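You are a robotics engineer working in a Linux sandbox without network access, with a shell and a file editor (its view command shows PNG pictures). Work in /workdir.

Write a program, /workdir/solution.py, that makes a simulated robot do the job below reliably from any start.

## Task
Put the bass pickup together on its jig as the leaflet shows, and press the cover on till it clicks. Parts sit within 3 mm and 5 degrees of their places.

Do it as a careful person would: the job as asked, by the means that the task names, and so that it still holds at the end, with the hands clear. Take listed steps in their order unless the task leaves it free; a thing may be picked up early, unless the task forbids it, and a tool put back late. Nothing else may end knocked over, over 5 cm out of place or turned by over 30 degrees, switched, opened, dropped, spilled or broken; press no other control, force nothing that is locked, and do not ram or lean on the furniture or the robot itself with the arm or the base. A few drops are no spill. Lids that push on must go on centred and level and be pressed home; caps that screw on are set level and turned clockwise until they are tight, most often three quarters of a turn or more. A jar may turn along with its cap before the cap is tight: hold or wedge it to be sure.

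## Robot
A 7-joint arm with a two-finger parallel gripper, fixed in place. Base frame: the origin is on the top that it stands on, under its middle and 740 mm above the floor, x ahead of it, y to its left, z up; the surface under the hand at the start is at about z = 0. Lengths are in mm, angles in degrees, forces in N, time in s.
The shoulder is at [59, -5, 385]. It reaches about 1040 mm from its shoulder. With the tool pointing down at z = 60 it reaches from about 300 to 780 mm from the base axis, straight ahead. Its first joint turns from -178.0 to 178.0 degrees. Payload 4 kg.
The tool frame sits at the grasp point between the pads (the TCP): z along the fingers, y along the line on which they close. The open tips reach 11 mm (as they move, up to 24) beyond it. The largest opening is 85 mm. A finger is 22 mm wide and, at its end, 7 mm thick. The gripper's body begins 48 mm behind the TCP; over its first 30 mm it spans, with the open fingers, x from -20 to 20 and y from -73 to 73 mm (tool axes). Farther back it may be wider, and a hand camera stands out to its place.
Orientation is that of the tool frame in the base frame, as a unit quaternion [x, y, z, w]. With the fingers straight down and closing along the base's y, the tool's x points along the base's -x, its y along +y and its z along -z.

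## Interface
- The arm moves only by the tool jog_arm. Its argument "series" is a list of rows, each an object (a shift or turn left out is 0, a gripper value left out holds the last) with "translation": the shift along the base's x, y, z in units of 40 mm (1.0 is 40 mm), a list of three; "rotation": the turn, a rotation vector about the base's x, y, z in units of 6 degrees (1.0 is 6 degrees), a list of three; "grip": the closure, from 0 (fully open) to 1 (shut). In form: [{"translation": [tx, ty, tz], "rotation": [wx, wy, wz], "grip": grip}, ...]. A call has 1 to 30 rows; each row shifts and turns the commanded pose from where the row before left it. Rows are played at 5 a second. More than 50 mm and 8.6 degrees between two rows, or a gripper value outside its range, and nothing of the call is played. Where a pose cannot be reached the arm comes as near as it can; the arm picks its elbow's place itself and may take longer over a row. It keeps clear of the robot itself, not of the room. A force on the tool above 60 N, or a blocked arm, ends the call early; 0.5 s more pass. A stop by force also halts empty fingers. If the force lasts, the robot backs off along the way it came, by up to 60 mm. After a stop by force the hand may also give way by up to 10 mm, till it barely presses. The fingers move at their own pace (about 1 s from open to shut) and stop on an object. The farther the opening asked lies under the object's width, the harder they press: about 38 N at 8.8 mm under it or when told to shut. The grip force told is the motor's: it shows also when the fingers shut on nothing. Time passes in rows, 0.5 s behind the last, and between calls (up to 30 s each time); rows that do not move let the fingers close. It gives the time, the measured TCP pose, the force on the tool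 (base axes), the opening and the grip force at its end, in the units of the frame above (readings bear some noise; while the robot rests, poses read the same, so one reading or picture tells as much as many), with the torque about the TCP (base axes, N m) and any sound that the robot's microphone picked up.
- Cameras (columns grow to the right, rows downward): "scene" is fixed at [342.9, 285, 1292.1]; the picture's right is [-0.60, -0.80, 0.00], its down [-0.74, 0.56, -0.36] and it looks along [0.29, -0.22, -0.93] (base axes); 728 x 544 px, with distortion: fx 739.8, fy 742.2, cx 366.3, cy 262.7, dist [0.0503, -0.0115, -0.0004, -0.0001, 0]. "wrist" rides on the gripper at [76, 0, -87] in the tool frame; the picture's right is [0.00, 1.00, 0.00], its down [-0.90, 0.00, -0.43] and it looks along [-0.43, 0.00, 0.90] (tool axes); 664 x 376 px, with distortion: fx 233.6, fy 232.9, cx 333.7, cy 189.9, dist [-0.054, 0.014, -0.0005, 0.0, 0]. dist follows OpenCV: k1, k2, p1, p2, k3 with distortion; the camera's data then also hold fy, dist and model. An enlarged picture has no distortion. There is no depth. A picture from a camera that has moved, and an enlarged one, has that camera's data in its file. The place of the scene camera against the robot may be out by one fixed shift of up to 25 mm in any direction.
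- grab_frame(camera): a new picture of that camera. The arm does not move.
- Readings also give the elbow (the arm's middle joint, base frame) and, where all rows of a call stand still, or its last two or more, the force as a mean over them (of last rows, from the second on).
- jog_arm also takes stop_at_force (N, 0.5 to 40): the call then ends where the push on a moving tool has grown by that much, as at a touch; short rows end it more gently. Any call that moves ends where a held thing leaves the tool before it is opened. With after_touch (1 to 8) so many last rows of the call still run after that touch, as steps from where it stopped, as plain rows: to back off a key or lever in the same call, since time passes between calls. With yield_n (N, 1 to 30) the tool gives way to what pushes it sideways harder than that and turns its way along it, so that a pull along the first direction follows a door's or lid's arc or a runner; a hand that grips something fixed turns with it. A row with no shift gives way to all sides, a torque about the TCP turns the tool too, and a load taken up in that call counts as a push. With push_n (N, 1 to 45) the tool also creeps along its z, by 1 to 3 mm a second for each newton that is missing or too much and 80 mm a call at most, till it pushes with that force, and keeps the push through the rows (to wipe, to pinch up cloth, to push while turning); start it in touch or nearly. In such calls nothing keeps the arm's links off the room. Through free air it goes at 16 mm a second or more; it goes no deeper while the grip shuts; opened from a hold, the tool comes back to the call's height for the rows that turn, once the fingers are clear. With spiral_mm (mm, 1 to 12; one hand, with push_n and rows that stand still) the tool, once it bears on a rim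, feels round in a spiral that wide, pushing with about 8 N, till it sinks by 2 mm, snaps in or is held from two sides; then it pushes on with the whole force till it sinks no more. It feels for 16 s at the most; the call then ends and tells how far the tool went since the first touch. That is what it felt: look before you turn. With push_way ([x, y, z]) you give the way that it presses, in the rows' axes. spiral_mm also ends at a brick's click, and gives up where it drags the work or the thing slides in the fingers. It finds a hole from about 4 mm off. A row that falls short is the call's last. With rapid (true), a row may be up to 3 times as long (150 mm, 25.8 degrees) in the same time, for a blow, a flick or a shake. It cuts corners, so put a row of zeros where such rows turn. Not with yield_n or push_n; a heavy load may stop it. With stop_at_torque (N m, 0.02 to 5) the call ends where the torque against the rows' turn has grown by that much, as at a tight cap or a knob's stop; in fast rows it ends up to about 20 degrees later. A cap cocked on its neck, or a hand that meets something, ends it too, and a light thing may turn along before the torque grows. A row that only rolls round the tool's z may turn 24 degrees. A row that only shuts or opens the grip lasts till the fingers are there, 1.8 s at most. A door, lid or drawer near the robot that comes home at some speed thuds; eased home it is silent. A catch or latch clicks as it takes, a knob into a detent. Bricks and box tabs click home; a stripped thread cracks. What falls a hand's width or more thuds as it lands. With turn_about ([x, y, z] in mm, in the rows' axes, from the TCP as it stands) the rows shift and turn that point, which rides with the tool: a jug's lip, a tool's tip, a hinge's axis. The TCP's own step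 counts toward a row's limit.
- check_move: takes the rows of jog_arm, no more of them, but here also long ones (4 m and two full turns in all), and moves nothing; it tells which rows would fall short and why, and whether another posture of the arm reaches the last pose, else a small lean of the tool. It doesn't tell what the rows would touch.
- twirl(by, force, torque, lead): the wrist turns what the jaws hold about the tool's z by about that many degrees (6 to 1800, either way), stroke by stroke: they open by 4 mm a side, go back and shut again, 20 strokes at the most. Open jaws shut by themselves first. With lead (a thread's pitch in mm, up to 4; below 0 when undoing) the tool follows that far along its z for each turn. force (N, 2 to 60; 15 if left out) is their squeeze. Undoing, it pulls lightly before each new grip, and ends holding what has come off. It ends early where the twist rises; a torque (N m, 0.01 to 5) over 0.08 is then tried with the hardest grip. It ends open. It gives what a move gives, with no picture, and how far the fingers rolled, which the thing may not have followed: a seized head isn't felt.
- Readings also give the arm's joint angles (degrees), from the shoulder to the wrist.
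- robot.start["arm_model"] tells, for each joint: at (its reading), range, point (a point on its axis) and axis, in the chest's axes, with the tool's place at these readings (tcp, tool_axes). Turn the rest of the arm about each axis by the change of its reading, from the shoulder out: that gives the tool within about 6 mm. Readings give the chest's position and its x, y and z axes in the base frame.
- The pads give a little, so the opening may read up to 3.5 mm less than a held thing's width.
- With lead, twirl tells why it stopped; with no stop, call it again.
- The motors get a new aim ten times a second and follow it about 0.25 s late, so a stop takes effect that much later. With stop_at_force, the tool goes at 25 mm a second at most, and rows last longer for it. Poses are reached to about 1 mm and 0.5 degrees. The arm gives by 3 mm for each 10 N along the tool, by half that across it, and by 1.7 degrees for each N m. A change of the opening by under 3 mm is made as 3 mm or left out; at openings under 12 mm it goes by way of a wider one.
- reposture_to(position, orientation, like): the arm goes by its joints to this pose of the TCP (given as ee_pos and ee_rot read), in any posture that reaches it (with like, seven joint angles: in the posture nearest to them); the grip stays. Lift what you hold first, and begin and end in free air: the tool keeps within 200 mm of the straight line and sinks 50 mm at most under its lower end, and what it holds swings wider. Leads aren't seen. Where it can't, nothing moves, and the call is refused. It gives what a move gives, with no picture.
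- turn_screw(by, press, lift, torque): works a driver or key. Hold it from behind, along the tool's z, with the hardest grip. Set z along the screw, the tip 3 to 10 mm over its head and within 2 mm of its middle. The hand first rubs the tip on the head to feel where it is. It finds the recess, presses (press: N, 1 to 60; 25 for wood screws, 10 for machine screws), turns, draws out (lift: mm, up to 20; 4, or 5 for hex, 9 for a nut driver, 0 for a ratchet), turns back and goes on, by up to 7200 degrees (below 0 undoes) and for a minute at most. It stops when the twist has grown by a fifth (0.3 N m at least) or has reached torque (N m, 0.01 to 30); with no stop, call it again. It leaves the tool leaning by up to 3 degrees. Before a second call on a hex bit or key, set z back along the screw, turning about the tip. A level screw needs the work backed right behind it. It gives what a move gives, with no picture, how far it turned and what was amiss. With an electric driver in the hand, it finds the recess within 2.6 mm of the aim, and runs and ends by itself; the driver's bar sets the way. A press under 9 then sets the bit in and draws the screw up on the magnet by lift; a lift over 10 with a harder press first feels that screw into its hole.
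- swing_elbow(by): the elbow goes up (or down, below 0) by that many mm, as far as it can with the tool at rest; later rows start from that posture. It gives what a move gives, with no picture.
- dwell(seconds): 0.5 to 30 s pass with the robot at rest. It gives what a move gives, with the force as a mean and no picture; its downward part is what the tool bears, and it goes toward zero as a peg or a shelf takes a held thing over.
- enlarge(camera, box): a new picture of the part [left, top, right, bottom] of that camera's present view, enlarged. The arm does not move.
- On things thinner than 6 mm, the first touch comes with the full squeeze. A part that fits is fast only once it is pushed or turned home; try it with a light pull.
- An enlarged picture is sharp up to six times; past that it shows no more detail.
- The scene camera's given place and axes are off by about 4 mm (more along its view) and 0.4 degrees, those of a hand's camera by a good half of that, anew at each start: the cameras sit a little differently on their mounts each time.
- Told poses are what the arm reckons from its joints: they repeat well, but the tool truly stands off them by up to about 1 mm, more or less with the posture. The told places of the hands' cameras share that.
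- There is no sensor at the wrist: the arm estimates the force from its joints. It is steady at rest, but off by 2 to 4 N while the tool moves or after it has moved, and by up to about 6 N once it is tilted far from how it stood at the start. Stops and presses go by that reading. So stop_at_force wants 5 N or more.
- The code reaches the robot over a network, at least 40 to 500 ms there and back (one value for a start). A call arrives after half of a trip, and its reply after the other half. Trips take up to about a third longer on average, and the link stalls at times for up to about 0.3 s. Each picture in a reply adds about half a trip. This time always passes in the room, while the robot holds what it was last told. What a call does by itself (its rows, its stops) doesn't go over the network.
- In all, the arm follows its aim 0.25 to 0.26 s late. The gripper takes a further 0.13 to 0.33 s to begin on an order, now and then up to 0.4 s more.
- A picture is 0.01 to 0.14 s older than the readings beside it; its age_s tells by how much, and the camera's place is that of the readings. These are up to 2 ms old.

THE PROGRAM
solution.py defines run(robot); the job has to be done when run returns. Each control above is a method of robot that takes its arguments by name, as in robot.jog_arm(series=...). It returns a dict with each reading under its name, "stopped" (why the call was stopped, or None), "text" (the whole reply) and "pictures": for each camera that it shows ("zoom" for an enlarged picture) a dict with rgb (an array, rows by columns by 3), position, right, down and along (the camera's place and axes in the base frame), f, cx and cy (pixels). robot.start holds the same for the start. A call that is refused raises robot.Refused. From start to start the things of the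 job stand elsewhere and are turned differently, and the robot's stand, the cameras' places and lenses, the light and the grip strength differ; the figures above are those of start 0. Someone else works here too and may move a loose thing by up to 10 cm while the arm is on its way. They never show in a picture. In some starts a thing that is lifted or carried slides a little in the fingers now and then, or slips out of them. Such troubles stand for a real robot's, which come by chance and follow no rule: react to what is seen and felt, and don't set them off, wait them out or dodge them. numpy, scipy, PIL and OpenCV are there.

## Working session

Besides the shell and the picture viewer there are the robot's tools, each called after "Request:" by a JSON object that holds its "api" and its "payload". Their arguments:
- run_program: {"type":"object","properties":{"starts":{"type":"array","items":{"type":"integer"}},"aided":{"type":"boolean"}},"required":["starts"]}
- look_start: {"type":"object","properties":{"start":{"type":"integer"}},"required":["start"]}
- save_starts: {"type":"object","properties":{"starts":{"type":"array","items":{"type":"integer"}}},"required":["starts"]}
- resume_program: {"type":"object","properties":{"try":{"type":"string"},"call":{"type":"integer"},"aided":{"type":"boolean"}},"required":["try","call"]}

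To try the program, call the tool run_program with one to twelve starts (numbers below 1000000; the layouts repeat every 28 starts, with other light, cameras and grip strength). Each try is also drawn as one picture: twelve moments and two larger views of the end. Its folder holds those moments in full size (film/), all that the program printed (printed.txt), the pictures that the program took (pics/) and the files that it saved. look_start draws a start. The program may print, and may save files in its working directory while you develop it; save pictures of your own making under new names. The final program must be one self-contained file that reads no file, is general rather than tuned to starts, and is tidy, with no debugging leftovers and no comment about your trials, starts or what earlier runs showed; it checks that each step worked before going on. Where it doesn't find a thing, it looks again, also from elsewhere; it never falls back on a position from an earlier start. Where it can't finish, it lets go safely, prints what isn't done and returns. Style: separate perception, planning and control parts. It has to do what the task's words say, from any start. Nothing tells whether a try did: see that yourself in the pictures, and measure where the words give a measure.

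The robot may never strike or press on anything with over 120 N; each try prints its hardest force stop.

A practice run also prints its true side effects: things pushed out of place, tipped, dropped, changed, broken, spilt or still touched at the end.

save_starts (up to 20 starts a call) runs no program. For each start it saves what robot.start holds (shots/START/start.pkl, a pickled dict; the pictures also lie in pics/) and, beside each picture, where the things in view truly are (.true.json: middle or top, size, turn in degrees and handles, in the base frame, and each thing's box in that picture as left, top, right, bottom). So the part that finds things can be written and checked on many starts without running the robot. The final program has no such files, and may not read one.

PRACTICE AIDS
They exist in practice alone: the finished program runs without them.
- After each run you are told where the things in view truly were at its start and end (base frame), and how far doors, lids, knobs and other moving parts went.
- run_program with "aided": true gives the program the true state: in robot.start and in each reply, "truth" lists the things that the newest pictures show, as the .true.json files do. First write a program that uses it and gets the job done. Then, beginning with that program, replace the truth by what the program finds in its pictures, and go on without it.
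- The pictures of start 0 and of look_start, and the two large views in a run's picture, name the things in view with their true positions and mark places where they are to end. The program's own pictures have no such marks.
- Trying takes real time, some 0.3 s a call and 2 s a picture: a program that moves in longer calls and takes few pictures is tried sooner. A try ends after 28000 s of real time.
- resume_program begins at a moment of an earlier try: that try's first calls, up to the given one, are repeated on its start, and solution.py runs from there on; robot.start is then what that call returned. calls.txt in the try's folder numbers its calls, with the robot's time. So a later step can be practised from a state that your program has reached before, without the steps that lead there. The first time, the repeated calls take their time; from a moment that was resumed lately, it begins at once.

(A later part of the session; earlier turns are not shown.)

```bash
cd /workdir; ls; ls dev dev/src; wc -l dev/src/*.py; cat solution.py
```

```text
dev
pics
runs
shots
solution.py
start0
v
dev:
__pycache__
build.py
calls.py
col.py
ed.py
exp_bar.py
exp_drop.py
exp_grip.py
fing.py
geo.pkl
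geo.py
jigcal.py
lib0.py
mont.py
padfit.py
rect.py
rp.py
show.py
sol.py
sol_wrap.py
src
src_v1
src_v2
src_v3
t1.py
t10.py
t11.py
t2.py
t3.py
t4.py
t5.py
t6.py
t7.py
t8.py
t9.py
t_det.py
wrap.py

dev/src:
00_head.py
10_geometry.py
20_models.py
30_vision.py
35_detect.py
40_eyes.py
50_planning.py
60_control.py
70_bench.py
80_job.py
   13 dev/src/00_head.py
   95 dev/src/10_geometry.py
  297 dev/src/20_models.py
  219 dev/src/30_vision.py
  371 dev/src/35_detect.py
   61 dev/src/40_eyes.py
  275 dev/src/50_planning.py
  121 dev/src/60_control.py
  226 dev/src/70_bench.py
  307 dev/src/80_job.py
 1985 total
import sys; sys.path.insert(0,'/workdir/dev')
import wrap
def run(robot): wrap.main(robot, limit=7, resume=('025_start2',193), drops={'pole piece 1':[0.55],'pole piece 2':[0.6],'pole piece 3':[0.7],'pole piece 4':[0.65]}, until=8)
```

```bash
cd /workdir; cat dev/src/00_head.py dev/src/10_geometry.py dev/src/20_models.py
```

```text
"""Puts a bass pickup together on its jig: plate, two bars, coil, four pole pieces, cover.

The file has these parts: geometry, models of the parts and the hand, perception (finds and
measures things in pictures), planning (grasps and paths), control (moves the arm) and the job.
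"""

import contextlib
import itertools
from dataclasses import dataclass

import cv2
import numpy as np
from scipy.spatial.transform import Rotation


# ======================================================================================
# Geometry: poses are 4 x 4 matrices, lengths are mm, angles are degrees
# ======================================================================================

EX, EY, EZ = np.eye(3)


def turn(vector):
    """Rotation matrix of a rotation vector."""
    return cv2.Rodrigues(np.radians(np.asarray(vector, float)))[0]


def turn_vector(matrix):
    return Rotation.from_matrix(matrix).as_rotvec(degrees=True)


def pose(position=(0, 0, 0), rotation=None):
    result = np.eye(4)
    result[:3, 3] = position
    if rotation is not None:
        result[:3, :3] = rotation
    return result


def flat_pose(x, y, z=0.0, yaw=0.0):
    return pose((x, y, z), turn((0, 0, yaw)))


def spin(vector):
    return pose(rotation=turn(vector))


def shifted(frame, offset):
    """The pose moved along the base axes."""
    return pose(offset) @ frame


def raised(frame, height):
    return shifted(frame, height * EZ)


def inverse(frame):
    return pose(-frame[:3, :3].T @ frame[:3, 3], frame[:3, :3].T)


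def apply(frame, points):
    return np.asarray(points, float) @ frame[:3, :3].T + frame[:3, 3]


def unit(vectors):
    return vectors / np.maximum(np.linalg.norm(vectors, axis=-1, keepdims=True), 1e-9)


def dot(a, b):
    return np.einsum("...i,...i->...", a, b)


def wrap(angle, period=360.0):
    return (angle + period / 2) % period - period / 2


def heading(vector):
    return float(np.degrees(np.arctan2(vector[1], vector[0])))


def yaw_of(frame):
    return heading(frame[:3, 0])


def tilt_of(frame):
    return float(np.degrees(np.arccos(np.clip(frame[2, 2], -1, 1))))


def distance(a, b):
    return float(np.linalg.norm(a[:3, 3] - b[:3, 3]))


def angle_between(a, b):
    return float(np.linalg.norm(turn_vector(a[:3, :3] @ b[:3, :3].T)))


def levelled(frame, z=None):
    x, y, height = frame[:3, 3]
    return flat_pose(x, y, height if z is None else z, yaw_of(frame))


def box(x, y, z):
    """A box from its three spans; a single number stands for a span around zero."""
    return np.array([(-s, s) if np.isscalar(s) else sorted(s) for s in (x, y, z)], float).T


def corners(block):
    return np.array(list(itertools.product(*block.T)))


# ======================================================================================
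# Models: a part's origin is the middle of its underside and its x runs along its length
# ======================================================================================

JIG_TOP = 20.0
PIN_TOP = 8.0
PLATE_THICKNESS = 2.0
KEEPER_TOP, KEEPER_WIDTH = 6.0, 12.6
POST_TOP = 17.0
POCKET_OFFSET = 11.9
BAR_WIDTH, BAR_HEIGHT = 10.0, 8.0
COIL_WIDTH, COIL_HEIGHT = 32.0, 13.6
POLE_RADIUS, POLE_LENGTH = 4.0, 26.0
POLE_PLACES = (-28.5, -9.5, 9.5, 28.5)
COVER_WIDTH, COVER_HEIGHT = 43.0, 24.5
REST_TOP, RAIL_TOP = 8.0, 14.0
LEAFLET_SLOPE = 63.0


class Shape:
    """The edges of a thing, to look for in pictures, and the boxes that it fills.

    An edge point has a tangent, the normals of the two faces that meet there and the radius
    by which it is rounded. It shows where it is the outline, and a crease shows from all sides.
    """

    def __init__(self, name, size):
        self.name, self.size = name, np.array(size, float)
        self.blocks = []
        self.point, self.tangent, self.face_a, self.face_b = np.zeros((4, 0, 3))
        self.radius, self.crease, self.owner = np.zeros((3, 0))

    def add_block(self, x, y, z):
        self.blocks.append(box(x, y, z))

    def add_edge(self, points, tangent, face_a, face_b, radius=0.0, crease=False):
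        """Adds points of an edge of the block that was added last."""
        values = dict(point=points - radius * (face_a + face_b), tangent=tangent, face_a=face_a,
                      face_b=face_b, radius=radius, crease=crease, owner=len(self.blocks) - 1)
        for name, value in values.items():
            old = getattr(self, name)
            new = np.broadcast_to(value, (len(points),) + old.shape[1:])
            setattr(self, name, np.concatenate([old, new]))

    def add_rim(self, outline, z, face=1, radius=0.0, crease=False):
        points, normals = outline
        self.add_edge(points + z * EZ, np.cross(EZ, normals), face * EZ, normals, radius, crease)

    def add_slab(self, length, width, height, corner=0.0, radius=0.0, spacing=3.0):
        self.add_block(length / 2, width / 2, (0, height))
        outline = rectangle(length / 2, width / 2, corner, spacing)
        self.add_rim(outline, height, 1, radius)
        self.add_rim(outline, 0.0, -1, radius)

    def contour(self, eye):
        """The edge points as they are seen from a place, and which of them show."""
        sight = eye - self.point
        sees_a, sees_b = dot(self.face_a, sight) > 0, dot(self.face_b, sight) > 0
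        outward = unit(np.cross(self.tangent, sight))
        outward *= np.sign(dot(outward, self.face_a + self.face_b))[:, None]
        points = self.point + self.radius[:, None] * outward
        shows = (sees_a != sees_b) | (sees_a & sees_b & (self.crease > 0))
        for index, block in enumerate(self.blocks):
            shows &= (self.owner == index) | ~crosses(block, points, eye)
        return points, shows


def crosses(block, points, eye):
    """Whether the lines from the points to the eye pass through the block."""
    way = eye - points
    span = (block[:, None] - points) / np.where(np.abs(way) < 1e-9, 1e-9, way)
    enter, leave = span.min(0).max(1), span.max(0).min(1)
    return np.maximum(enter, 0.002) < np.minimum(leave, 1.0)


def rectangle(half_x, half_y, corner, spacing):
    """Points and outward normals round a rectangle with rounded corners."""
    points, normals = [], []
    for side in range(4):
        out, along = (half_x, half_y) if side % 2 == 0 else (half_y, half_x)
        reach = along - max(corner, 1.2)
        steps = np.linspace(-reach, reach, max(6, int(2 * reach / spacing)))
        arc = np.radians(np.linspace(0, 90, int(corner / 2) + 2)[1:-1])
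        fan = np.c_[np.cos(arc), np.sin(arc), 0 * arc]
        quarter = turn((0, 0, 90 * side)).T
        points += [(out * EX + np.outer(steps, EY)) @ quarter,
                   (fan * corner + (out - corner, along - corner, 0)) @ quarter]
        normals += [np.tile(EX, (len(steps), 1)) @ quarter, fan @ quarter]
    return np.vstack(points), np.vstack(normals)


def circle(x, radius, count, hole=True):
    arc = np.arange(count) * 2 * np.pi / count
    fan = np.c_[np.cos(arc), np.sin(arc), 0 * arc]
    return fan * radius + x * EX, -fan if hole else fan


def part_of(outline, keep):
    points, normals = outline
    chosen = keep(points)
    return points[chosen], normals[chosen]


def jig_shape():
    shape = Shape("jig", (170, 80, JIG_TOP))
    shape.add_slab(170.3, 80.4, JIG_TOP, corner=1.9, radius=2.1, spacing=4.0)
    for end in (-1, 1):
        shape.add_block((end * 85, end * 107), 12.1, (0, 3.4))
        shape.add_rim(part_of(rectangle(107, 12.1, 0, 3.0), lambda p: end * p[:, 0] > 88), 3.4, crease=True)
        shape.add_block((end * 90, end * 101), 5.5, (0, 8))
        shape.add_block((end * 54, end * 58), 2, (JIG_TOP, JIG_TOP + PIN_TOP))
    return shape


def plate_shape():
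    shape = Shape("base plate", (126, 38, KEEPER_TOP))
    shape.add_block(63, 19, (0, PLATE_THICKNESS))
    ends = part_of(rectangle(63.1, 19, 5.3, 2.5), lambda p: np.abs(p[:, 0]) > 38)
    shape.add_rim(ends, PLATE_THICKNESS, crease=True)
    for end in (-1, 1):
        shape.add_rim(circle(end * 56, 2.2, 12), PLATE_THICKNESS, crease=True)
    shape.add_block(36, KEEPER_WIDTH / 2, (PLATE_THICKNESS, KEEPER_TOP))
    shape.add_rim(rectangle(36.05, KEEPER_WIDTH / 2, 0, 3.0), KEEPER_TOP, crease=True)
    for side in (-1, 1):
        shape.add_block(36, (side * 17.5, side * 19), (PLATE_THICKNESS, 5))
        rail = np.outer(np.linspace(-33, 33, 16), EX) + (0, side * 19, 5)
        shape.add_edge(rail, EX, EZ, side * EY, crease=True)
        shape.add_block((side * 39, side * 42), 1.5, (PLATE_THICKNESS, POST_TOP))
    return shape


def bar_shape(name, width, height):
    shape = Shape(name, (56, width, height))
    shape.add_slab(56, width - 0.1, height, radius=0.4, spacing=2.0)
    for end, side in itertools.product((-1, 1), repeat=2):
        upright = np.outer(np.linspace(1.5, height - 1.5, 4), EZ) + (end * 28, side * (width / 2 - 0.05), 0)
        shape.add_edge(upright, EZ, end * EX, side * EY, 0.4)
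    for end, face in itertools.product((-1, 1), repeat=2):
        across = np.outer(np.linspace(-0.38, 0.38, 8), width * EY) + (end * 28, 0, (1 + face) * height / 2)
        shape.add_edge(across, EY, end * EX, face * EZ, 0.4, crease=True)
    return shape


def coil_shape():
    shape = Shape("coil", (91, COIL_WIDTH, COIL_HEIGHT))
    shape.add_slab(91.3, COIL_WIDTH - 0.1, COIL_HEIGHT, corner=8.9)
    for x in POLE_PLACES:
        shape.add_rim(circle(x, 4.12, 14), COIL_HEIGHT - 0.4, crease=True)
    for end in (-1, 1):
        shape.add_rim(circle(end * 40.6, 1.75, 8), COIL_HEIGHT - 0.4, crease=True)
    return shape


def pole_shape():
    shape = Shape("pole piece", (8, 8, POLE_LENGTH))
    shape.add_block(POLE_RADIUS, POLE_RADIUS, (0, POLE_LENGTH))
    shape.add_rim(circle(0, 3.2, 24, hole=False), POLE_LENGTH, crease=True)
    shape.add_rim(circle(0, POLE_RADIUS, 24, hole=False), 0.9, -1)
    for quarter in range(4):
        face_a, face_b, _ = turn((0, 0, 90 * quarter + 37)).T
        line = np.outer(np.linspace(3, 23, 12), EZ) + POLE_RADIUS * (face_a + face_b)
        shape.add_edge(line, EZ, face_a, face_b, POLE_RADIUS)
    return shape


def lying_pole_shape():
    shape = Shape("fallen pole piece", (POLE_LENGTH, 8, 8))
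    shape.add_block(POLE_LENGTH / 2, POLE_RADIUS, (0, 2 * POLE_RADIUS))
    return shape


def cover_shape():
    shape = Shape("cover", (97, COVER_WIDTH, COVER_HEIGHT))
    shape.add_slab(97.1, COVER_WIDTH + 0.2, COVER_HEIGHT, corner=4.3, radius=1.3)
    for x in POLE_PLACES:
        shape.add_rim(circle(x, 4.5, 14), COVER_HEIGHT)
        shape.add_rim(circle(x, 4.5, 14), COVER_HEIGHT - 2.1, -1)
    return shape


def rest_shape():
    shape = Shape("parts rest", (140, 150, REST_TOP))
    shape.add_slab(140.3, 150.5, REST_TOP - 0.3, radius=0.8, spacing=6.0)
    for side in (-1, 1):
        shape.add_block((side * 12, side * 18), (-65, -5), (REST_TOP, RAIL_TOP))
        shape.add_block((side * 24, side * 32), (22, 58), (REST_TOP, 16))
    return shape


def drilled_block_shape():
    shape = Shape("drilled block", (120, 40, 14))
    shape.add_slab(121, 40.5, 13.3, radius=0.8, spacing=4.0)
    for x in (-42, -14, 14, 42):
        shape.add_rim(circle(x, 4.3, 10), 13.3, crease=True)
    return shape


def leaflet_shape():
    """The printed sheet: x along its lower edge, y up the sheet, z out of it."""
    shape = Shape("leaflet", (420, 297, 0))
    shape.add_block(210, (0, 297), (-170, 0))
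    points, normals = rectangle(210, 148.5, 0, 8.0)
    sides = part_of((points + 148.5 * EY, normals), lambda p: p[:, 1] < 150)
    shape.add_rim(sides, 0.0, crease=True)
    return shape


JIG, REST, BLOCK, LEAFLET = jig_shape(), rest_shape(), drilled_block_shape(), leaflet_shape()
PLATE, COIL, POLE, COVER = plate_shape(), coil_shape(), pole_shape(), cover_shape()
BAR = bar_shape("ferrite bar", BAR_WIDTH, BAR_HEIGHT)
BAR_ON_EDGE = bar_shape("ferrite bar on its edge", BAR_HEIGHT, BAR_WIDTH)
LYING_POLE = lying_pole_shape()
FALLEN = {BAR_ON_EDGE: BAR, LYING_POLE: POLE}


@dataclass(eq=False)
class Thing:
    shape: Shape
    pose: np.ndarray
    match: float = 0.0

    @property
    def kind(self):
        return FALLEN.get(self.shape, self.shape)

    @property
    def middle(self):
        return apply(self.pose, self.shape.size[2] / 2 * EZ)

    @property
    def top(self):
        return apply(self.pose, self.shape.size[2] * EZ)

    @property
    def solids(self):
        return [(self.pose, block) for block in self.shape.blocks]

    def bounds(self, margin=0.0):
        length, width, height = self.shape.size
        return apply(self.pose, corners(box(length / 2 + margin, width / 2 + margin, (0, height))))


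def solids_of(things):
    return [solid for thing in things for solid in thing.solids]


FULL_OPENING = 85.2
PAD_HALF_WIDTH, PAD_THICKNESS, PAD_LENGTH, PAD_CORNER = 11.0, 6.6, 37.6, 3.0


def tip_reach(gap):
    """How far the fingertips stand beyond the TCP; the fingers swing on a link."""
    return float(np.sqrt(57.5 ** 2 - (gap / 2 - 5.5) ** 2) - 33.0)


def pad_blocks(gap):
    tip = tip_reach(gap)
    return [box(PAD_HALF_WIDTH - inset, (side * gap / 2, side * (gap / 2 + PAD_THICKNESS)),
                (tip - PAD_LENGTH, tip - PAD_CORNER + inset)) for side in (-1, 1) for inset in (0, PAD_CORNER)]


def pad_corners(gap):
    return np.vstack([corners(block) for block in pad_blocks(gap)])


def pads_shape(gap):
    """The edges of the open pads that the hand's camera sees: rubber on a light grey body."""
    shape, tip, near = Shape("pads", (0, 0, 0)), tip_reach(gap), PAD_HALF_WIDTH
    lengthwise = np.outer(np.linspace(tip - 34, tip - 7, 16), EZ)
    for side in (-1, 1):
        rubber, body = side * (gap / 2 + 0.05) * EY, side * (gap / 2 + 1.57) * EY
        across = body + np.outer(np.linspace(0.8, 4.2, 8), side * EY)
        shape.add_edge(lengthwise + body + near * EX, EZ, EX, -EZ, crease=True)
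        shape.add_edge(lengthwise + body + (near, side * 5.07, 0), EZ, EX, -EZ, crease=True)
        shape.add_edge(lengthwise + rubber - near * EX, EZ, EX, -EZ, crease=True)
        shape.add_edge(np.outer(np.linspace(-5, 5, 10), EX) + rubber + tip * EZ, EX, EX, -EZ, crease=True)
        shape.add_edge(across + (near, 0, tip), EY, EX, EZ, radius=5.0)
        shape.add_edge(across + (near, 0, tip - PAD_LENGTH), EY, EX, -EZ, crease=True)
    return shape


def finger_blocks(gap):
    """The pads, their backs, the links and the palm, in the tool frame."""
    tip, inner = tip_reach(gap), gap / 2
    blocks = pad_blocks(gap) + [box(20, 73, (-85, tip - 62))]
    for side in (-1, 1):
        blocks.append(box(9, (side * (inner + 6), side * (inner + 13)), (tip - 40, tip - 9)))
        blocks.append(box(19, (side * inner, side * (inner + 40)), (tip - 62, tip - 37)))
    return blocks


def hand_blocks(gap):
    """The fingers, the gripper's body, the camera and the wrist, in the tool frame."""
    return finger_blocks(gap) + [box(42, 66, (-150, -75)), box((30, 104), 28, (-130, -64)),
                                 box(50, 50, (-360, -150)), box(92, 50, (-235, -145))]
```

```bash
cd /workdir; cat dev/src/30_vision.py dev/src/40_eyes.py
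```

```text
# ======================================================================================
# Perception: pictures
# ======================================================================================

# Colours against the green mat: log(red / green), log(blue / green), their spreads, and the
# range of log(green).
COLOURS = {
    "mat": (0.00, 0.00, 0.06, 0.06, (-1.0, 0.45)),
    "walnut": (0.52, -0.13, 0.08, 0.10, (-0.7, 0.15)),
    "beech": (0.43, -0.19, 0.07, 0.08, (0.1, 0.75)),
    "brass": (0.48, -0.72, 0.14, 0.24, (-0.6, 1.1)),
    "black": (0.24, 0.15, 0.09, 0.10, (-1.6, -0.05)),
    "cream": (0.30, -0.03, 0.06, 0.06, (0.35, 1.1)),
    "paper": (0.25, 0.08, 0.07, 0.08, (0.45, 1.5)),
}


class View:
    """A picture without distortion, with the camera's place and what blocks its sight."""

    def __init__(self, picture):
        self.focal = float(picture["f"])
        self.centre = np.array([picture["cx"], picture["cy"]], float)
        axes = np.array([picture["right"], picture["down"], picture["along"]], float).T
        self.pose = pose(picture["position"], Rotation.from_matrix(axes).as_matrix())
        self.hiders = []
        self.rgb = self._undistorted(picture).astype(np.float32)
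        self.size = np.array(self.rgb.shape[1::-1])
        self.smooth = cv2.GaussianBlur(self.rgb, (0, 0), 0.6 if "dist" in picture else 1.0)
        self.shine = np.log(self.smooth[..., 2] + 8.0)   # steel stands out most in blue

    def _undistorted(self, picture):
        rgb = np.ascontiguousarray(picture["rgb"])
        if picture.get("dist") is None:
            return rgb
        (cx, cy), f = self.centre, self.focal
        lens = np.array([[f, 0, cx], [0, picture.get("fy", f), cy], [0, 0, 1]])
        ideal = np.array([[f, 0, cx], [0, f, cy], [0, 0, 1]])
        maps = cv2.initUndistortRectifyMap(lens, np.array(picture["dist"], float), None, ideal,
                                           rgb.shape[1::-1], cv2.CV_32FC1)
        return cv2.remap(rgb, *maps, cv2.INTER_CUBIC, borderMode=cv2.BORDER_REPLICATE)

    @property
    def eye(self):
        return self.pose[:3, 3]

    def local(self, points):
        return apply(inverse(self.pose), points)

    def pixels(self, local):
        return local[..., :2] / np.maximum(local[..., 2:], 1.0) * self.focal + self.centre

    def contains(self, pixels, border=3):
        return np.all((pixels > border) & (pixels < self.size - 1 - border), axis=-1)

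    def shows(self, points, hiders=()):
        """Which of the points lie in the picture with nothing in front of them."""
        local = self.local(points)
        free = self.contains(self.pixels(local)) & (local[:, 2] > 20)
        for frame, block in self.hiders + list(hiders):
            back = inverse(frame)
            free &= ~crosses(block, apply(back, points), apply(back, self.eye))
        return free

    def free_mask(self):
        mask = np.ones(self.rgb.shape[:2], np.uint8)
        for frame, block in self.hiders:
            outline = self.pixels(self.local(apply(frame, corners(block))))
            cv2.fillConvexPoly(mask, cv2.convexHull(np.clip(outline, -4e3, 4e3).astype(np.int32)), 0)
        return cv2.erode(mask, np.ones((5, 5), np.uint8), borderValue=0).astype(np.float32)

    def relative_colours(self):
        """The picture divided by the mat's colour, which takes out exposure and colour cast."""
        rgb = self.rgb + 4.0
        soft = cv2.blur(rgb, (5, 5))[::3, ::3].reshape(-1, 3)
        redness = soft[:, 0] / soft[:, 1]
        lit = soft[:, 1] > 30
        greenest = np.percentile(redness[lit], 3) if lit.any() else 1.0
        mat = lit & (redness < greenest + 0.08) & (soft[:, 2] < soft[:, 1])
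        return rgb / (np.median(soft[mat], axis=0) if mat.any() else np.median(soft, axis=0))


def sample(image, pixels):
    flat = pixels.reshape(len(pixels), -1, 2).astype(np.float32)
    values = cv2.remap(image, flat, None, cv2.INTER_LINEAR, borderMode=cv2.BORDER_REPLICATE)
    return values.reshape(pixels.shape[:-1] + image.shape[2:])


def likeness(colours, name):
    """From 0 to 1: how much colours that are relative to the mat look like a material."""
    red, blue, red_spread, blue_spread, (dark, light) = COLOURS[name]
    r, g, b = np.moveaxis(np.log(np.maximum(colours, 1e-3)), -1, 0)
    off = ((r - g - red) / red_spread) ** 2 + ((b - g - blue) / blue_spread) ** 2
    off += ((g - np.clip(g, dark, light)) / 0.08) ** 2
    return (1 / (1 + (off / 2.5) ** 3)).astype(np.float32)


# ======================================================================================
# Perception: fitting models to the edges in pictures
# ======================================================================================

@dataclass
class Edges:
    """Model points and, for each, the plane through the eye in which its edge was found."""

    view: View
    points: np.ndarray
    normals: np.ndarray
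    found: np.ndarray
    grain: float

    def misfit(self, motion=np.eye(4)):
        return dot(self.normals, apply(motion, self.points) - self.view.eye)


def find_edges(view, things, reach, hiders=()):
    """Looks across each visible model edge, up to `reach` mm, for the nearest clear step."""
    points, tangents = [], []
    for thing in things:
        outline, shows = thing.shape.contour(apply(inverse(thing.pose), view.eye))
        outline = apply(thing.pose, outline)
        others = solids_of(other for other in things if other is not thing)
        shows &= view.shows(outline, list(hiders) + others)
        points.append(outline[shows])
        tangents.append(thing.shape.tangent[shows] @ thing.pose[:3, :3].T)
    points, tangents = np.vstack(points), np.vstack(tangents)
    if len(points) < 6:
        return None
    local = view.local(points)
    grain = float(np.median(local[:, 2])) / view.focal
    pixels = view.pixels(local)
    along = unit(view.pixels(view.local(points + 0.1 * tangents)) - pixels)
    across = along[:, ::-1] * (1, -1)
    span = int(np.clip(reach / grain, 2, 60))
    offsets = np.arange(-span - 2, span + 3)
    stagger = np.array([-1, 0, 1]) * np.clip(0.4 / grain, 0.7, 3.0)
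    grid = (pixels[:, None, None] + along[:, None, None] * stagger[:, None, None]
            + across[:, None, None] * offsets[:, None])
    profile = sample(view.smooth, grid).mean(1)
    step = np.linalg.norm(profile[:, 2:] - profile[:, :-2], axis=2)
    step /= profile.mean((1, 2))[:, None] + 25.0
    before, here, after = step[:, :-2], step[:, 1:-1], step[:, 2:]
    peaks = here * (here >= before) * (here >= after)
    best = np.arange(len(points)), (peaks * np.exp(-(offsets[2:-2] / span) ** 2)).argmax(1)
    bend = np.minimum(before[best] - 2 * here[best] + after[best], -1e-6)
    shift = offsets[2:-2][best[1]] + np.clip(0.5 * (before[best] - after[best]) / bend, -0.5, 0.5)
    seen = pixels + across * shift[:, None]
    rays = np.c_[(seen - view.centre) / view.focal, np.ones(len(seen))]
    normals = unit(np.cross(rays, np.c_[along, 0 * shift])) @ view.pose[:3, :3].T
    return Edges(view, points, normals, (peaks[best] > 0.045) & view.contains(seen), grain)


def edge_weights(edges, misfit, reach):
    scale = max(0.25 * reach, 0.6 * edges.grain)
    return edges.found / (1 + (misfit / scale) ** 2) ** 2 / (0.2 + edges.grain) ** 2


def match_of(all_edges):
    """The share of the visible model edges that lie on edges in the pictures."""
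    hits = sum(np.sum(e.found & (np.abs(e.misfit()) < 0.22 + 0.55 * e.grain)) / e.grain ** 2
               for e in all_edges)
    count = sum(len(e.points) / e.grain ** 2 for e in all_edges)
    return float(hits / count) if count else 0.0


def narrowing(reach):
    """Search widths from the given one down to a fine one."""
    return np.geomspace(max(reach, 0.9), 0.7, 3 + int(reach > 1.6) + 2 * int(reach > 3.5))


def fit_motion(things, views, spread, reach, axes=np.eye(3), hiders=(), pivot=None):
    """The one rigid motion that lays the things on their edges, and how well they then match.

    `spread` tells how far the shifts along `axes` and the turns about them may be trusted to go.
    """
    pivot = things[0].middle if pivot is None else pivot
    stiffness = np.diag(np.asarray(spread, float) ** -2)
    change, motion = np.zeros(6), np.eye(4)

    def moved_edges(width):
        moved = [Thing(thing.shape, motion @ thing.pose) for thing in things]
        return [e for e in (find_edges(view, moved, width, hiders) for view in views) if e]

    for width in narrowing(reach):
        all_edges = moved_edges(width)
        centre = apply(motion, pivot)
        rows = [(e, e.misfit(), np.c_[e.normals @ axes,
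                                      np.radians(np.cross(e.points - centre, e.normals) @ axes)])
                for e in all_edges]
        step = np.zeros(6)
        for softness in (3.0, 2.0, 1.0, 1.0):
            matrix, vector = stiffness.copy(), stiffness @ change
            for edges, misfit, slope in rows:
                weights = edge_weights(edges, misfit + slope @ step, width * softness)
                matrix += slope.T @ (slope * weights[:, None])
                vector += slope.T @ (weights * misfit)
            step = -np.linalg.solve(matrix, vector)
        change += step
        motion = pose(pivot + axes @ change[:3], turn(axes @ change[3:])) @ pose(-pivot)
    return motion, match_of(moved_edges(0.7))


def fit(thing, views, spread, reach, axes=np.eye(3), hiders=()):
    motion, match = fit_motion([thing], views, spread, reach, axes, hiders)
    return Thing(thing.shape, motion @ thing.pose, match)


def best_fit(guesses, views, spread, reach, enough, axes=np.eye(3), hiders=()):
    """Fits one guess after the other until one matches well enough; gives the best."""
    best = None
    for guess in guesses:
        result = fit(guess, views, spread, reach, axes, hiders)
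        if best is None or result.match > best.match + 0.02:
            best = result
        if best.match >= enough:
            break
    return best


# ======================================================================================
# Perception: the hand's camera
# ======================================================================================

class Eyes:
    """Takes pictures with the hand's camera."""

    def __init__(self, robot, arm):
        self.robot, self.arm = robot, arm
        self.lens = View(robot.grab_frame(camera="wrist")["pictures"]["wrist"])
        self.told_mount = self.mount = inverse(arm.tool) @ self.lens.pose

    def _view(self, picture):
        view = View(picture)
        view.tool = pose(self.arm.tool[:3, 3], (view.pose @ inverse(self.told_mount))[:3, :3])
        view.pose = view.tool @ self.mount
        view.hiders = [(view.tool, block) for block in finger_blocks(self.arm.gap)]
        return view

    def calibrate(self):
        """Finds how the camera truly sits on the hand from a picture of the open pads."""
        span = box(14, self.arm.gap / 2 + 12, (-32, 18))
        view = self.close(apply(self.arm.tool, corners(span)))
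        view.pose, view.hiders = self.told_mount, []
        pads, fits = pads_shape(self.arm.gap), []
        for shift in itertools.product((0, -3.5, 3.5), repeat=3):
            motion, match = fit_motion([Thing(pads, pose(shift))], [view], (9, 9, 9, 2, 2, 2),
                                       2.5, pivot=view.eye + shift)
            fits.append((match, motion @ pose(shift)))
            if match > 0.9:
                break
        match, motion = max(fits, key=lambda entry: entry[0])
        self.mount = inverse(motion) @ self.told_mount
        return match

    def wide(self):
        return self._view(self.robot.grab_frame(camera="wrist")["pictures"]["wrist"])

    def _pixels(self, points):
        camera = self.arm.tool @ self.mount
        return self.lens.pixels(apply(inverse(camera), points))

    def faces(self, point):
        """Whether a point is near, well inside the picture and not behind the fingers."""
        local, eye = apply(inverse(self.arm.tool), point[None]), self.mount[:3, 3]
        hidden = any(crosses(block + [[-8.0], [8.0]], local, eye)[0]
                     for block in finger_blocks(self.arm.gap))
        sight = apply(self.arm.tool, eye) - point
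        return (not hidden and self.lens.contains(self._pixels(point[None]), 35)[0]
                and np.linalg.norm(sight) < 360 and 12 < np.degrees(np.arccos(unit(sight)[2])) < 45)

    def close(self, points):
        """An enlarged picture of the part of the view that holds the points."""
        pixels, size = self._pixels(points), self.lens.size - 1
        low, high = np.clip(pixels.min(0), 0, size), np.clip(pixels.max(0), 0, size)
        half = size / 2 * max(((high - low) / size).max(), 1 / 6)
        middle = np.clip((low + high) / 2, half, size - half)
        frame = [int(round(value)) for value in (*(middle - half), *(middle + half))]
        return self._view(self.robot.enlarge(camera="wrist", box=frame)["pictures"]["zoom"])
```

```bash
cd /workdir; cat dev/src/35_detect.py
```

```text
# ======================================================================================
# Perception: finding things on the table
# ======================================================================================

LYING_FLAT = (8, 8, 0.7, 0.1, 0.1, 8)
LYING_ANYHOW = (8, 8, 8, 8, 8, 8)
MATERIALS = {JIG: "walnut", REST: "beech", BLOCK: "beech", PLATE: "brass", BAR: "black",
             COIL: "black", COVER: "cream"}
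IN_HAND = (0.5, 0.01, 0.02, 0.02, 0.1, 0.03)
GOOD_MATCH = 0.55


class TopView:
    """Pictures joined into one view from straight above, sharp at a chosen height."""

    def __init__(self, views, centre, half_size, cell=2.0):
        self.centre, self.cell = np.asarray(centre, float)[:2], cell
        self.count = 2 * int(half_size / cell) + 1
        self.layers = [(view, np.dstack([view.relative_colours(), view.free_mask()]))
                       for view in views]

    def place(self, cells):
        return (np.asarray(cells) - self.count // 2) * self.cell + self.centre

    def colours_at(self, points):
        """The colours at a grid of points, from the steepest views; zero where none sees."""
        total = np.zeros(points.shape[:-1] + (4,), np.float32)
        for view, layer in self.layers:
            local = view.local(points)
            values = sample(layer, np.clip(view.pixels(local), -2, view.size + 1))
            steepness = (view.eye[2] - points[..., 2]) / np.linalg.norm(local, axis=-1)
            weight = values[..., 3] * (local[..., 2] > 20) * steepness ** 12
            weight *= (view.focal / view.eye[2]) ** 2
            values[..., 3] = 1.0
            total += values * weight[..., None]
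        return total[..., :3] / np.maximum(total[..., 3:], 1e-12)

    def colours(self, height):
        flat = self.place(np.dstack(np.meshgrid(*[np.arange(self.count)] * 2)))
        return self.colours_at(np.dstack([flat, np.full(flat.shape[:2], height)]))

    def share(self, points, *materials):
        colours = self.colours_at(np.asarray(points, float)[None])[0]
        seen = colours.any(axis=1)
        found = sum(likeness(colours[seen], name) for name in materials)
        return float(np.minimum(found, 1).mean()) if seen.any() else 0.0

    def search(self, terms, yaws, count, apart):
        """The best places (score, x, y, yaw) of a pattern of weighted rectangles.

        A term is a map, a weight for its sum over a rectangle, and that rectangle's x and y span.
        """
        size = int(self.count * 1.42) | 1
        best, best_yaw = np.full((2, self.count, self.count), -9.0, np.float32)
        for yaw in yaws:
            warp = cv2.getRotationMatrix2D((self.count // 2,) * 2, yaw, 1.0)
            warp[:, 2] += (size - self.count) // 2
            turned, score = {}, np.zeros((size, size), np.float32)
            for layer, weight, x_span, y_span in terms:
                if id(layer) not in turned:
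                    turned[id(layer)] = cv2.warpAffine(layer, warp, (size, size))
                low, high = np.array([x_span, y_span]).T / self.cell
                kernel = tuple(int(k) | 1 for k in high - low)
                means = cv2.blur(turned[id(layer)], kernel, borderType=cv2.BORDER_CONSTANT)
                score += weight * np.roll(means, -np.round((low + high) / 2).astype(int), (1, 0))
            score = cv2.warpAffine(score, warp, best.shape, flags=cv2.WARP_INVERSE_MAP | 1)
            best_yaw[score > best] = yaw
            best = np.maximum(best, score)
        places = []
        for _ in range(count):
            _, score, _, cell = cv2.minMaxLoc(best)
            places.append((score, *self.place(cell), float(best_yaw[cell[::-1]])))
            cv2.circle(best, cell, int(apart / self.cell), -9.0, -1)
        return places


def rough_places(top, shape, base_height, count):
    """Places where a patch of the shape's colour and size lies on the table."""
    length, width, height = shape.size
    layer = likeness(top.colours(base_height + height), MATERIALS[shape])
    areas = [(length + 2 * grow) * (width + 2 * grow) for grow in (3, 9)]
    terms = [(layer, weight, (-length / 2 - grow, length / 2 + grow),
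              (-width / 2 - grow, width / 2 + grow))
             for weight, grow in ((1.0, -1), (areas[0] / (areas[1] - areas[0]), 3),
                                  (-areas[1] / (areas[1] - areas[0]), 9))]
    around = rectangle(length / 2 + 16, width / 2 + 16, 0, 6.0)[0]
    on_mat = shape in (JIG, REST, BLOCK)
    ground = ("mat",) if on_mat else ("mat", "beech", "walnut", "brass")
    things = [Thing(shape, flat_pose(x, y, base_height, yaw), score)
              for score, x, y, yaw in top.search(terms, range(0, 180, 5), count, width * 0.9)]
    return [thing for thing in things
            if thing.match > 0.25 and top.share(apply(thing.pose, around), *ground) > 0.25]


def views_of(thing, views, limit=3):
    """The views that show most of the thing, the finest first."""
    points = thing.bounds()
    useful = [view for view in views if view.shows(points).mean() > 0.4]
    return sorted(useful, key=lambda view: np.linalg.norm(view.eye - thing.middle) / view.focal)[:limit]


def along_sight(thing, view, rise):
    """The thing's pose, higher by `rise` but at the same place in the view."""
    sight = view.eye - thing.middle
    return shifted(thing.pose, sight * rise / sight[2])


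def other_way_up(thing):
    """A bar that lies on its other side in the same place; other things stay as they are."""
    shape = {BAR: BAR_ON_EDGE, BAR_ON_EDGE: BAR}.get(thing.shape)
    return [Thing(shape, thing.pose)] if shape else []


def turned_like(thing, other):
    """The thing, described from the end at which the other one is."""
    ends = [thing.pose, thing.pose @ spin((0, 0, 180))]
    return Thing(thing.shape, min(ends, key=lambda end: angle_between(end, other.pose)), thing.match)


def leaning_fit(thing, views, reach, hiders=()):
    """Fits a thing that may lean on something, from a spread of slopes."""
    def tipped(start, roll, pitch, shift=0.0):
        centre = pose(thing.shape.size[2] / 2 * EZ)
        return Thing(thing.shape, start @ centre @ pose((shift, 0, 0), turn((roll, pitch, 0))) @ inverse(centre))

    slopes = ((3, 0, 0), (9, 0, -8), (9, 0, 8), (14, 0, -13), (14, 0, 13), (14, 0, 0), (6, 20, 0),
              (6, -20, 0), (12, 0, -24), (12, 0, 24), (-4, 0, -15), (-4, 0, 15), (2, 38, 0), (2, -38, 0))
    guesses = [tipped(along_sight(thing, views[0], rise), roll, pitch) for rise, roll, pitch in slopes]
    best = best_fit(guesses, views, LYING_ANYHOW, reach, 0.92, hiders=hiders)
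    if 0.4 < best.match < 0.92:
        guesses = [tipped(best.pose, 0, pitch, shift) for shift in (0, -5, 5) for pitch in (0, -5, 5)]
        guesses += [tipped(best.pose, roll, 0) for roll in (-14, 14)]
        best = best_fit(guesses, views, LYING_ANYHOW, reach * 0.7, 0.92, hiders=hiders)
    return best


def settle(thing, views, hiders=(), reach=6.0):
    """Fits a roughly placed thing: lying flat if that matches, else leaning on something."""
    views = views_of(thing, views)
    if not views:
        return Thing(thing.shape, thing.pose)
    shifts = [(0, 0), (-10, 0), (10, 0), (0, -10), (0, 10), (-20, 0), (20, 0)]
    guesses = [Thing(thing.shape, thing.pose @ flat_pose(*shift))
               for shift in shifts if np.all(np.abs(shift) < thing.shape.size[:2] / 5)]
    best = best_fit(guesses, views, LYING_FLAT, reach, 0.85, hiders=hiders)
    if thing.shape in (JIG, REST, BLOCK) or best.match > 0.85:
        return best
    for guess in other_way_up(thing):
        other = fit(guess, views, LYING_FLAT, reach, hiders=hiders)
        best = other if other.match > best.match + 0.08 else best
    if best.match < 0.82:
        leaning = leaning_fit(thing, views, reach, hiders)
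        if leaning.match > best.match + 0.12 and leaning.bounds()[:, 2].min() > -4:
            best = leaning
    return best


def plainest(thing, views, hiders=()):
    """A fitted thing as level, or else as only sloping lengthwise, unless it clearly is not."""
    level = levelled(thing.pose)
    slope = -np.degrees(np.arcsin(thing.pose[2, 0]))
    for start, pitch in ((level, 0.01), (level @ spin((0, slope, 0)), 5.0)):
        start = Thing(thing.shape, shifted(start, thing.middle - Thing(thing.shape, start).middle))
        plain = fit(start, views, (3, 3, 3, 0.01, pitch, 3), 1.5, level[:3, :3], hiders)
        slight = np.abs(start.bounds() - thing.bounds()).max() < 1.0
        if plain.match > thing.match - (0.25 if slight else 0.06):
            return plain
    return thing


def fit_in_hand(part, tool, views, overlap, bumped):
    """Fits a held part where it was gripped, or else where it has slid down between the pads.

    After it has bumped into something, it may also have swung round the line between the pads.
    """
    axes = tool[:3, :3]
    best = fit(part, views, IN_HAND, 2.0, axes)
    if best.match < 0.85 and bumped:
        pinch = pose(part.middle + (part.shape.size[2] - overlap) / 2 * part.pose[:3, 2], axes)
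        guesses = [Thing(part.shape, pinch @ spin(swing * EY) @ inverse(pinch) @ part.pose)
                   for swing in (-2, 2, -5, 5, -9, 9)]
        swung = best_fit(guesses, views, (0.5, 0.01, 0.1, 0.02, 1.5, 0.03), 1.5, 0.95, axes)
        best = swung if swung.match > best.match + 0.1 else best
    if best.match < 0.85 and overlap > 6.0:
        guesses = [Thing(part.shape, raised(part.pose, -slide)) for slide in np.arange(1.5, overlap - 1, 1.5)]
        slid = best_fit(guesses, views, (0.05, 0.01, 1.0, 0.02, 0.3, 0.03), 1.5, 0.95, axes)
        best = slid if slid.match > best.match + 0.1 else best
    return best


def overlaps(thing, others):
    """Whether the thing's middle lies in the room that another one takes up."""
    for other in others:
        local = apply(inverse(other.pose), thing.middle)
        low, high = other.shape.blocks[0]
        twin = 8.0 * (thing.kind is other.kind)
        if np.all(local[:2] > low[:2] - 1) and np.all(local < high + (1, 1, 1 + twin)):
            return True
    return False


def find_things(top, views, shape, wanted, known=(), levels=(0.0,)):
    """Up to `wanted` things of a shape that are not among the known ones, the best first."""
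    rough = [thing for level in levels for thing in rough_places(top, shape, level, wanted + 2)]
    parts = [thing for thing in known if thing.shape not in (JIG, REST, BLOCK, PLATE)]
    fitted = []
    for thing in rough:
        if not overlaps(thing, parts + [other for other in fitted if other.match > 0.8]):
            fitted.append(settle(thing, views, solids_of(known)))
    chosen = []
    for thing in sorted(fitted, key=lambda thing: -thing.match):
        if thing.match > GOOD_MATCH and not overlaps(thing, chosen + list(known)):
            chosen.append(thing)
    if shape is REST:
        chosen = [with_rails_placed(top, thing) for thing in chosen]
    return chosen[:wanted]


def with_rails_placed(top, rest):
    """The rest is nearly symmetric; the bars lie on the half that holds the long rails."""
    xs, ys = np.meshgrid(np.arange(-30, 31, 4), np.arange(-62, -8, 3))
    points = np.c_[xs.ravel(), ys.ravel(), np.full(xs.size, RAIL_TOP)]
    turns = [rest.pose, rest.pose @ spin((0, 0, 180))]
    return Thing(REST, min(turns, key=lambda frame: top.share(apply(frame, points), "beech")),
                 rest.match)


def find_leaflet(top, views):
    """The leaflet, by its white lower edge on the mat and then by its outline."""
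    colours = top.colours(0.0)
    paper, mat = likeness(colours, "paper"), likeness(colours, "mat")
    terms = [(paper, 1.0, (-205, 205), (1, 15)), (mat, 1.0, (-205, 205), (-15, -3)),
             (mat, 0.35, (-245, -220), (0, 30)), (mat, 0.35, (220, 245), (0, 30))]
    guesses = [Thing(LEAFLET, flat_pose(x, y, 1.0, yaw) @ spin((LEAFLET_SLOPE, 0, 0)))
               for score, x, y, yaw in top.search(terms, range(0, 360, 3), 4, 60) if score > 1.2]
    fitted = [fit(guess, views, (15, 15, 1, 0.3, 0.3, 4), 12.0) for guess in guesses]
    return [thing for thing in sorted(fitted, key=lambda t: -t.match)[:1] if thing.match > 0.5]


def open_mat(top, spots):
    """Those of the spots that lie on the mat, well inside its edges."""
    green = (likeness(top.colours(0.0), "mat") > 0.5).astype(np.uint8)
    cells = cv2.findNonZero(cv2.morphologyEx(green, cv2.MORPH_OPEN, np.ones((9, 9), np.uint8)))
    if cells is None:
        return []
    outline = cv2.convexHull(top.place(cells).astype(np.float32))
    ring = np.vstack([circle(0, radius, 16)[0] for radius in (20, 45, 70)])
    return [spot for spot in spots
            if cv2.pointPolygonTest(outline, (float(spot[0]), float(spot[1])), True) > 85
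            and top.share(spot + ring, "mat") > 0.6]


# ======================================================================================
# Perception: pole pieces, which mirror their surroundings but for a bright top
# ======================================================================================

STANDING = (4, 4, 0.6, 0.1, 0.1, 0.1)
SUNK = (3, 3, 3, 0.1, 0.1, 0.1)
GLINT_HEIGHTS = np.arange(6.0, 78.0, 2.0)
FAINT_STREAK, CLEAR_STREAK = 0.3, 0.45


def glint_map(view):
    """How much the small bright patches of a picture stand out, and the pixels where they peak."""
    grain = view.eye[2] / view.focal
    disc = cv2.getStructuringElement(cv2.MORPH_ELLIPSE, (int(15 / grain) | 1,) * 2)
    patches = cv2.morphologyEx(view.shine, cv2.MORPH_TOPHAT, disc)
    patches = cv2.GaussianBlur(patches, (0, 0), 1.6 / grain) * view.free_mask()
    peaks = (patches == cv2.dilate(patches, disc)) & (patches > 0.1)
    return patches, np.argwhere(peaks)[:, ::-1]


def bright_solids(known):
    """The known things that a pole piece does not stand out against, with a margin."""
    solids = [solid for thing in known if thing.kind in (LEAFLET, COVER, POLE) for solid in thing.solids]
    solids += [solid for thing in known if thing.shape in (JIG, PLATE) for solid in thing.solids[1:]]
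    return [(frame, block + [[-2.5], [2.5]]) for frame, block in solids]


def glints(views, known):
    """Points in space that are bright in several views and on no known thing; the likeliest first."""
    solids, bright, maps = solids_of(known), bright_solids(known), [glint_map(view) for view in views]
    found = []
    for index, view in enumerate(views):
        peaks = maps[index][1]
        rays = np.c_[(peaks - view.centre) / view.focal, np.ones(len(peaks))] @ view.pose[:3, :3].T
        rays = rays[rays[:, 2] < -0.8 * np.hypot(*rays[:, :2].T)]
        if not len(rays):
            continue
        points = view.eye + rays[:, None] * ((GLINT_HEIGHTS - view.eye[2]) / rays[:, 2:])[..., None]
        flat = points.reshape(-1, 3)
        seen = np.reshape([other.shows(flat, solids) & other.shows(2 * flat - other.eye, bright)
                           for other in views], (len(views), *points.shape[:2]))
        values = np.array([sample(patches, np.clip(other.pixels(other.local(points)), 0, other.size))
                           for other, (patches, _) in zip(views, maps)])
        scores = np.sum(np.sqrt(np.maximum(values, 0)) * seen, 0) / (seen.sum(0) + 1.0)
        scores = (scores + 0.5 * np.where(seen, values, 9.0).min(0)) * seen[index]
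        found += [(row.max(), ray[row.argmax()]) for row, ray in zip(scores, points) if row.max() > 0.25]
    chosen = []
    for score, point in sorted(found, key=lambda entry: -entry[0])[:200]:
        if (all(np.linalg.norm(point - other) > 15 for _, other in chosen)
                and clearance([(pose(point), box(0.1, 0.1, 0.1))], solids, 5.0) > 2.5):
            level = ground_under(point, solids)
            likely = abs(point[2] - level - 25) < 6 or point[2] - level < 12
            chosen.append((score * (1.0 if likely else 0.6) * (0.7 if level else 1.0), point))
    return [point for _, point in sorted(chosen, key=lambda entry: -entry[0])]


def ground_under(point, solids):
    """The height of the highest surface under a point."""
    heights = [0.0]
    for frame, block in solids:
        x, y, z = apply(inverse(frame), point)
        if z > block[1, 2] and np.all(np.clip((x, y), *block[:, :2]) == (x, y)):
            heights.append(apply(frame, (x, y, block[1, 2]))[2])
    return max(heights)


def streak_contrast(views, middles, axes):
    """For many poles on their sides: by how much each is brighter than what is round it."""
    along = np.linspace(-10, 10, 5)[:, None] * axes[:, None]
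    contrasts = []
    for view in views:
        sight = unit(view.eye - middles)
        side = unit(np.cross(axes, sight))[:, None]
        lit = unit(np.cross(axes, np.cross(sight + EZ, axes)))
        crest, line = (middles + 3.6 * lit)[:, None], middles[:, None] + along
        tip = 14.5 * axes[:, None] + np.linspace(-1.5, 1.5, 5)[:, None] * side
        points = np.concatenate([crest + along - 1.2 * side, crest + along + 1.2 * side,
                                 line - 5.2 * side, line + 5.2 * side, crest - tip, crest + tip], axis=1)
        pixels = np.clip(view.pixels(view.local(points)), 0, view.size)
        values = sample(view.shine, pixels).reshape(-1, 6, 5)
        bright, dark = values[:, :2].mean(1), values[:, 2:].mean(2)
        contrasts.append(0.7 * (bright.min(1) - dark.max(1)) + 0.3 * (bright.mean(1) - dark.mean(1)))
    return np.mean(contrasts, axis=0)


def lying_pole(middle, views, rise, slope):
    """The pole on its side that shows best near a point, within some rise and slope."""
    random = np.random.default_rng(0)
    limits = np.array([13, 13, rise, 90, slope])
    trials = random.uniform(-1, 1, (4000, 5)) * limits
    for spread in 0.12 * 0.6 ** np.arange(6):
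        yaw, pitch = np.radians(trials[:, 3:].T)
        axes = np.c_[np.cos(yaw) * np.cos(pitch), np.sin(yaw) * np.cos(pitch), -np.sin(pitch)]
        contrasts = streak_contrast(views, middle + trials[:, :3], axes)
        best = trials[np.argsort(-contrasts)[:20]]
        trials = np.vstack([best, np.repeat(best, 60, 0) + random.normal(0, spread, (1200, 5)) * limits])
    frame = flat_pose(*middle + best[0, :3], best[0, 3]) @ spin(best[0, 4] * EY) @ pose(-POLE_RADIUS * EZ)
    return Thing(LYING_POLE, frame, contrasts.max())


def find_pole(glint, views, solids):
    """The pole piece, standing or fallen, whose bright top is near a point; or None."""
    level, under_top = ground_under(glint, solids), glint[2] - POLE_LENGTH
    if under_top > level - 9:
        pole = fit(Thing(POLE, flat_pose(*glint[:2], level)), views, STANDING, 4.0, hiders=solids)
        if pole.match > GOOD_MATCH:
            return pole
    pole = lying_pole(np.append(glint[:2], level + POLE_RADIUS), views, 0.0, 0.0)
    if len(views) > 1:
        leaning = lying_pole(glint - POLE_RADIUS * EZ, views, 9.0, 60.0)
        if leaning.match > 1.3 * pole.match and abs(clearance(leaning.solids, solids + [TABLE])) < 3:
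            pole = leaning
    if pole.match < CLEAR_STREAK + 0.1 and under_top > -4:
        sunk = fit(Thing(POLE, flat_pose(*glint[:2], under_top)), views, SUNK, 4.0, hiders=solids)
        if sunk.match > 0.68:
            return sunk
    return pole if pole.match > FAINT_STREAK else None
```

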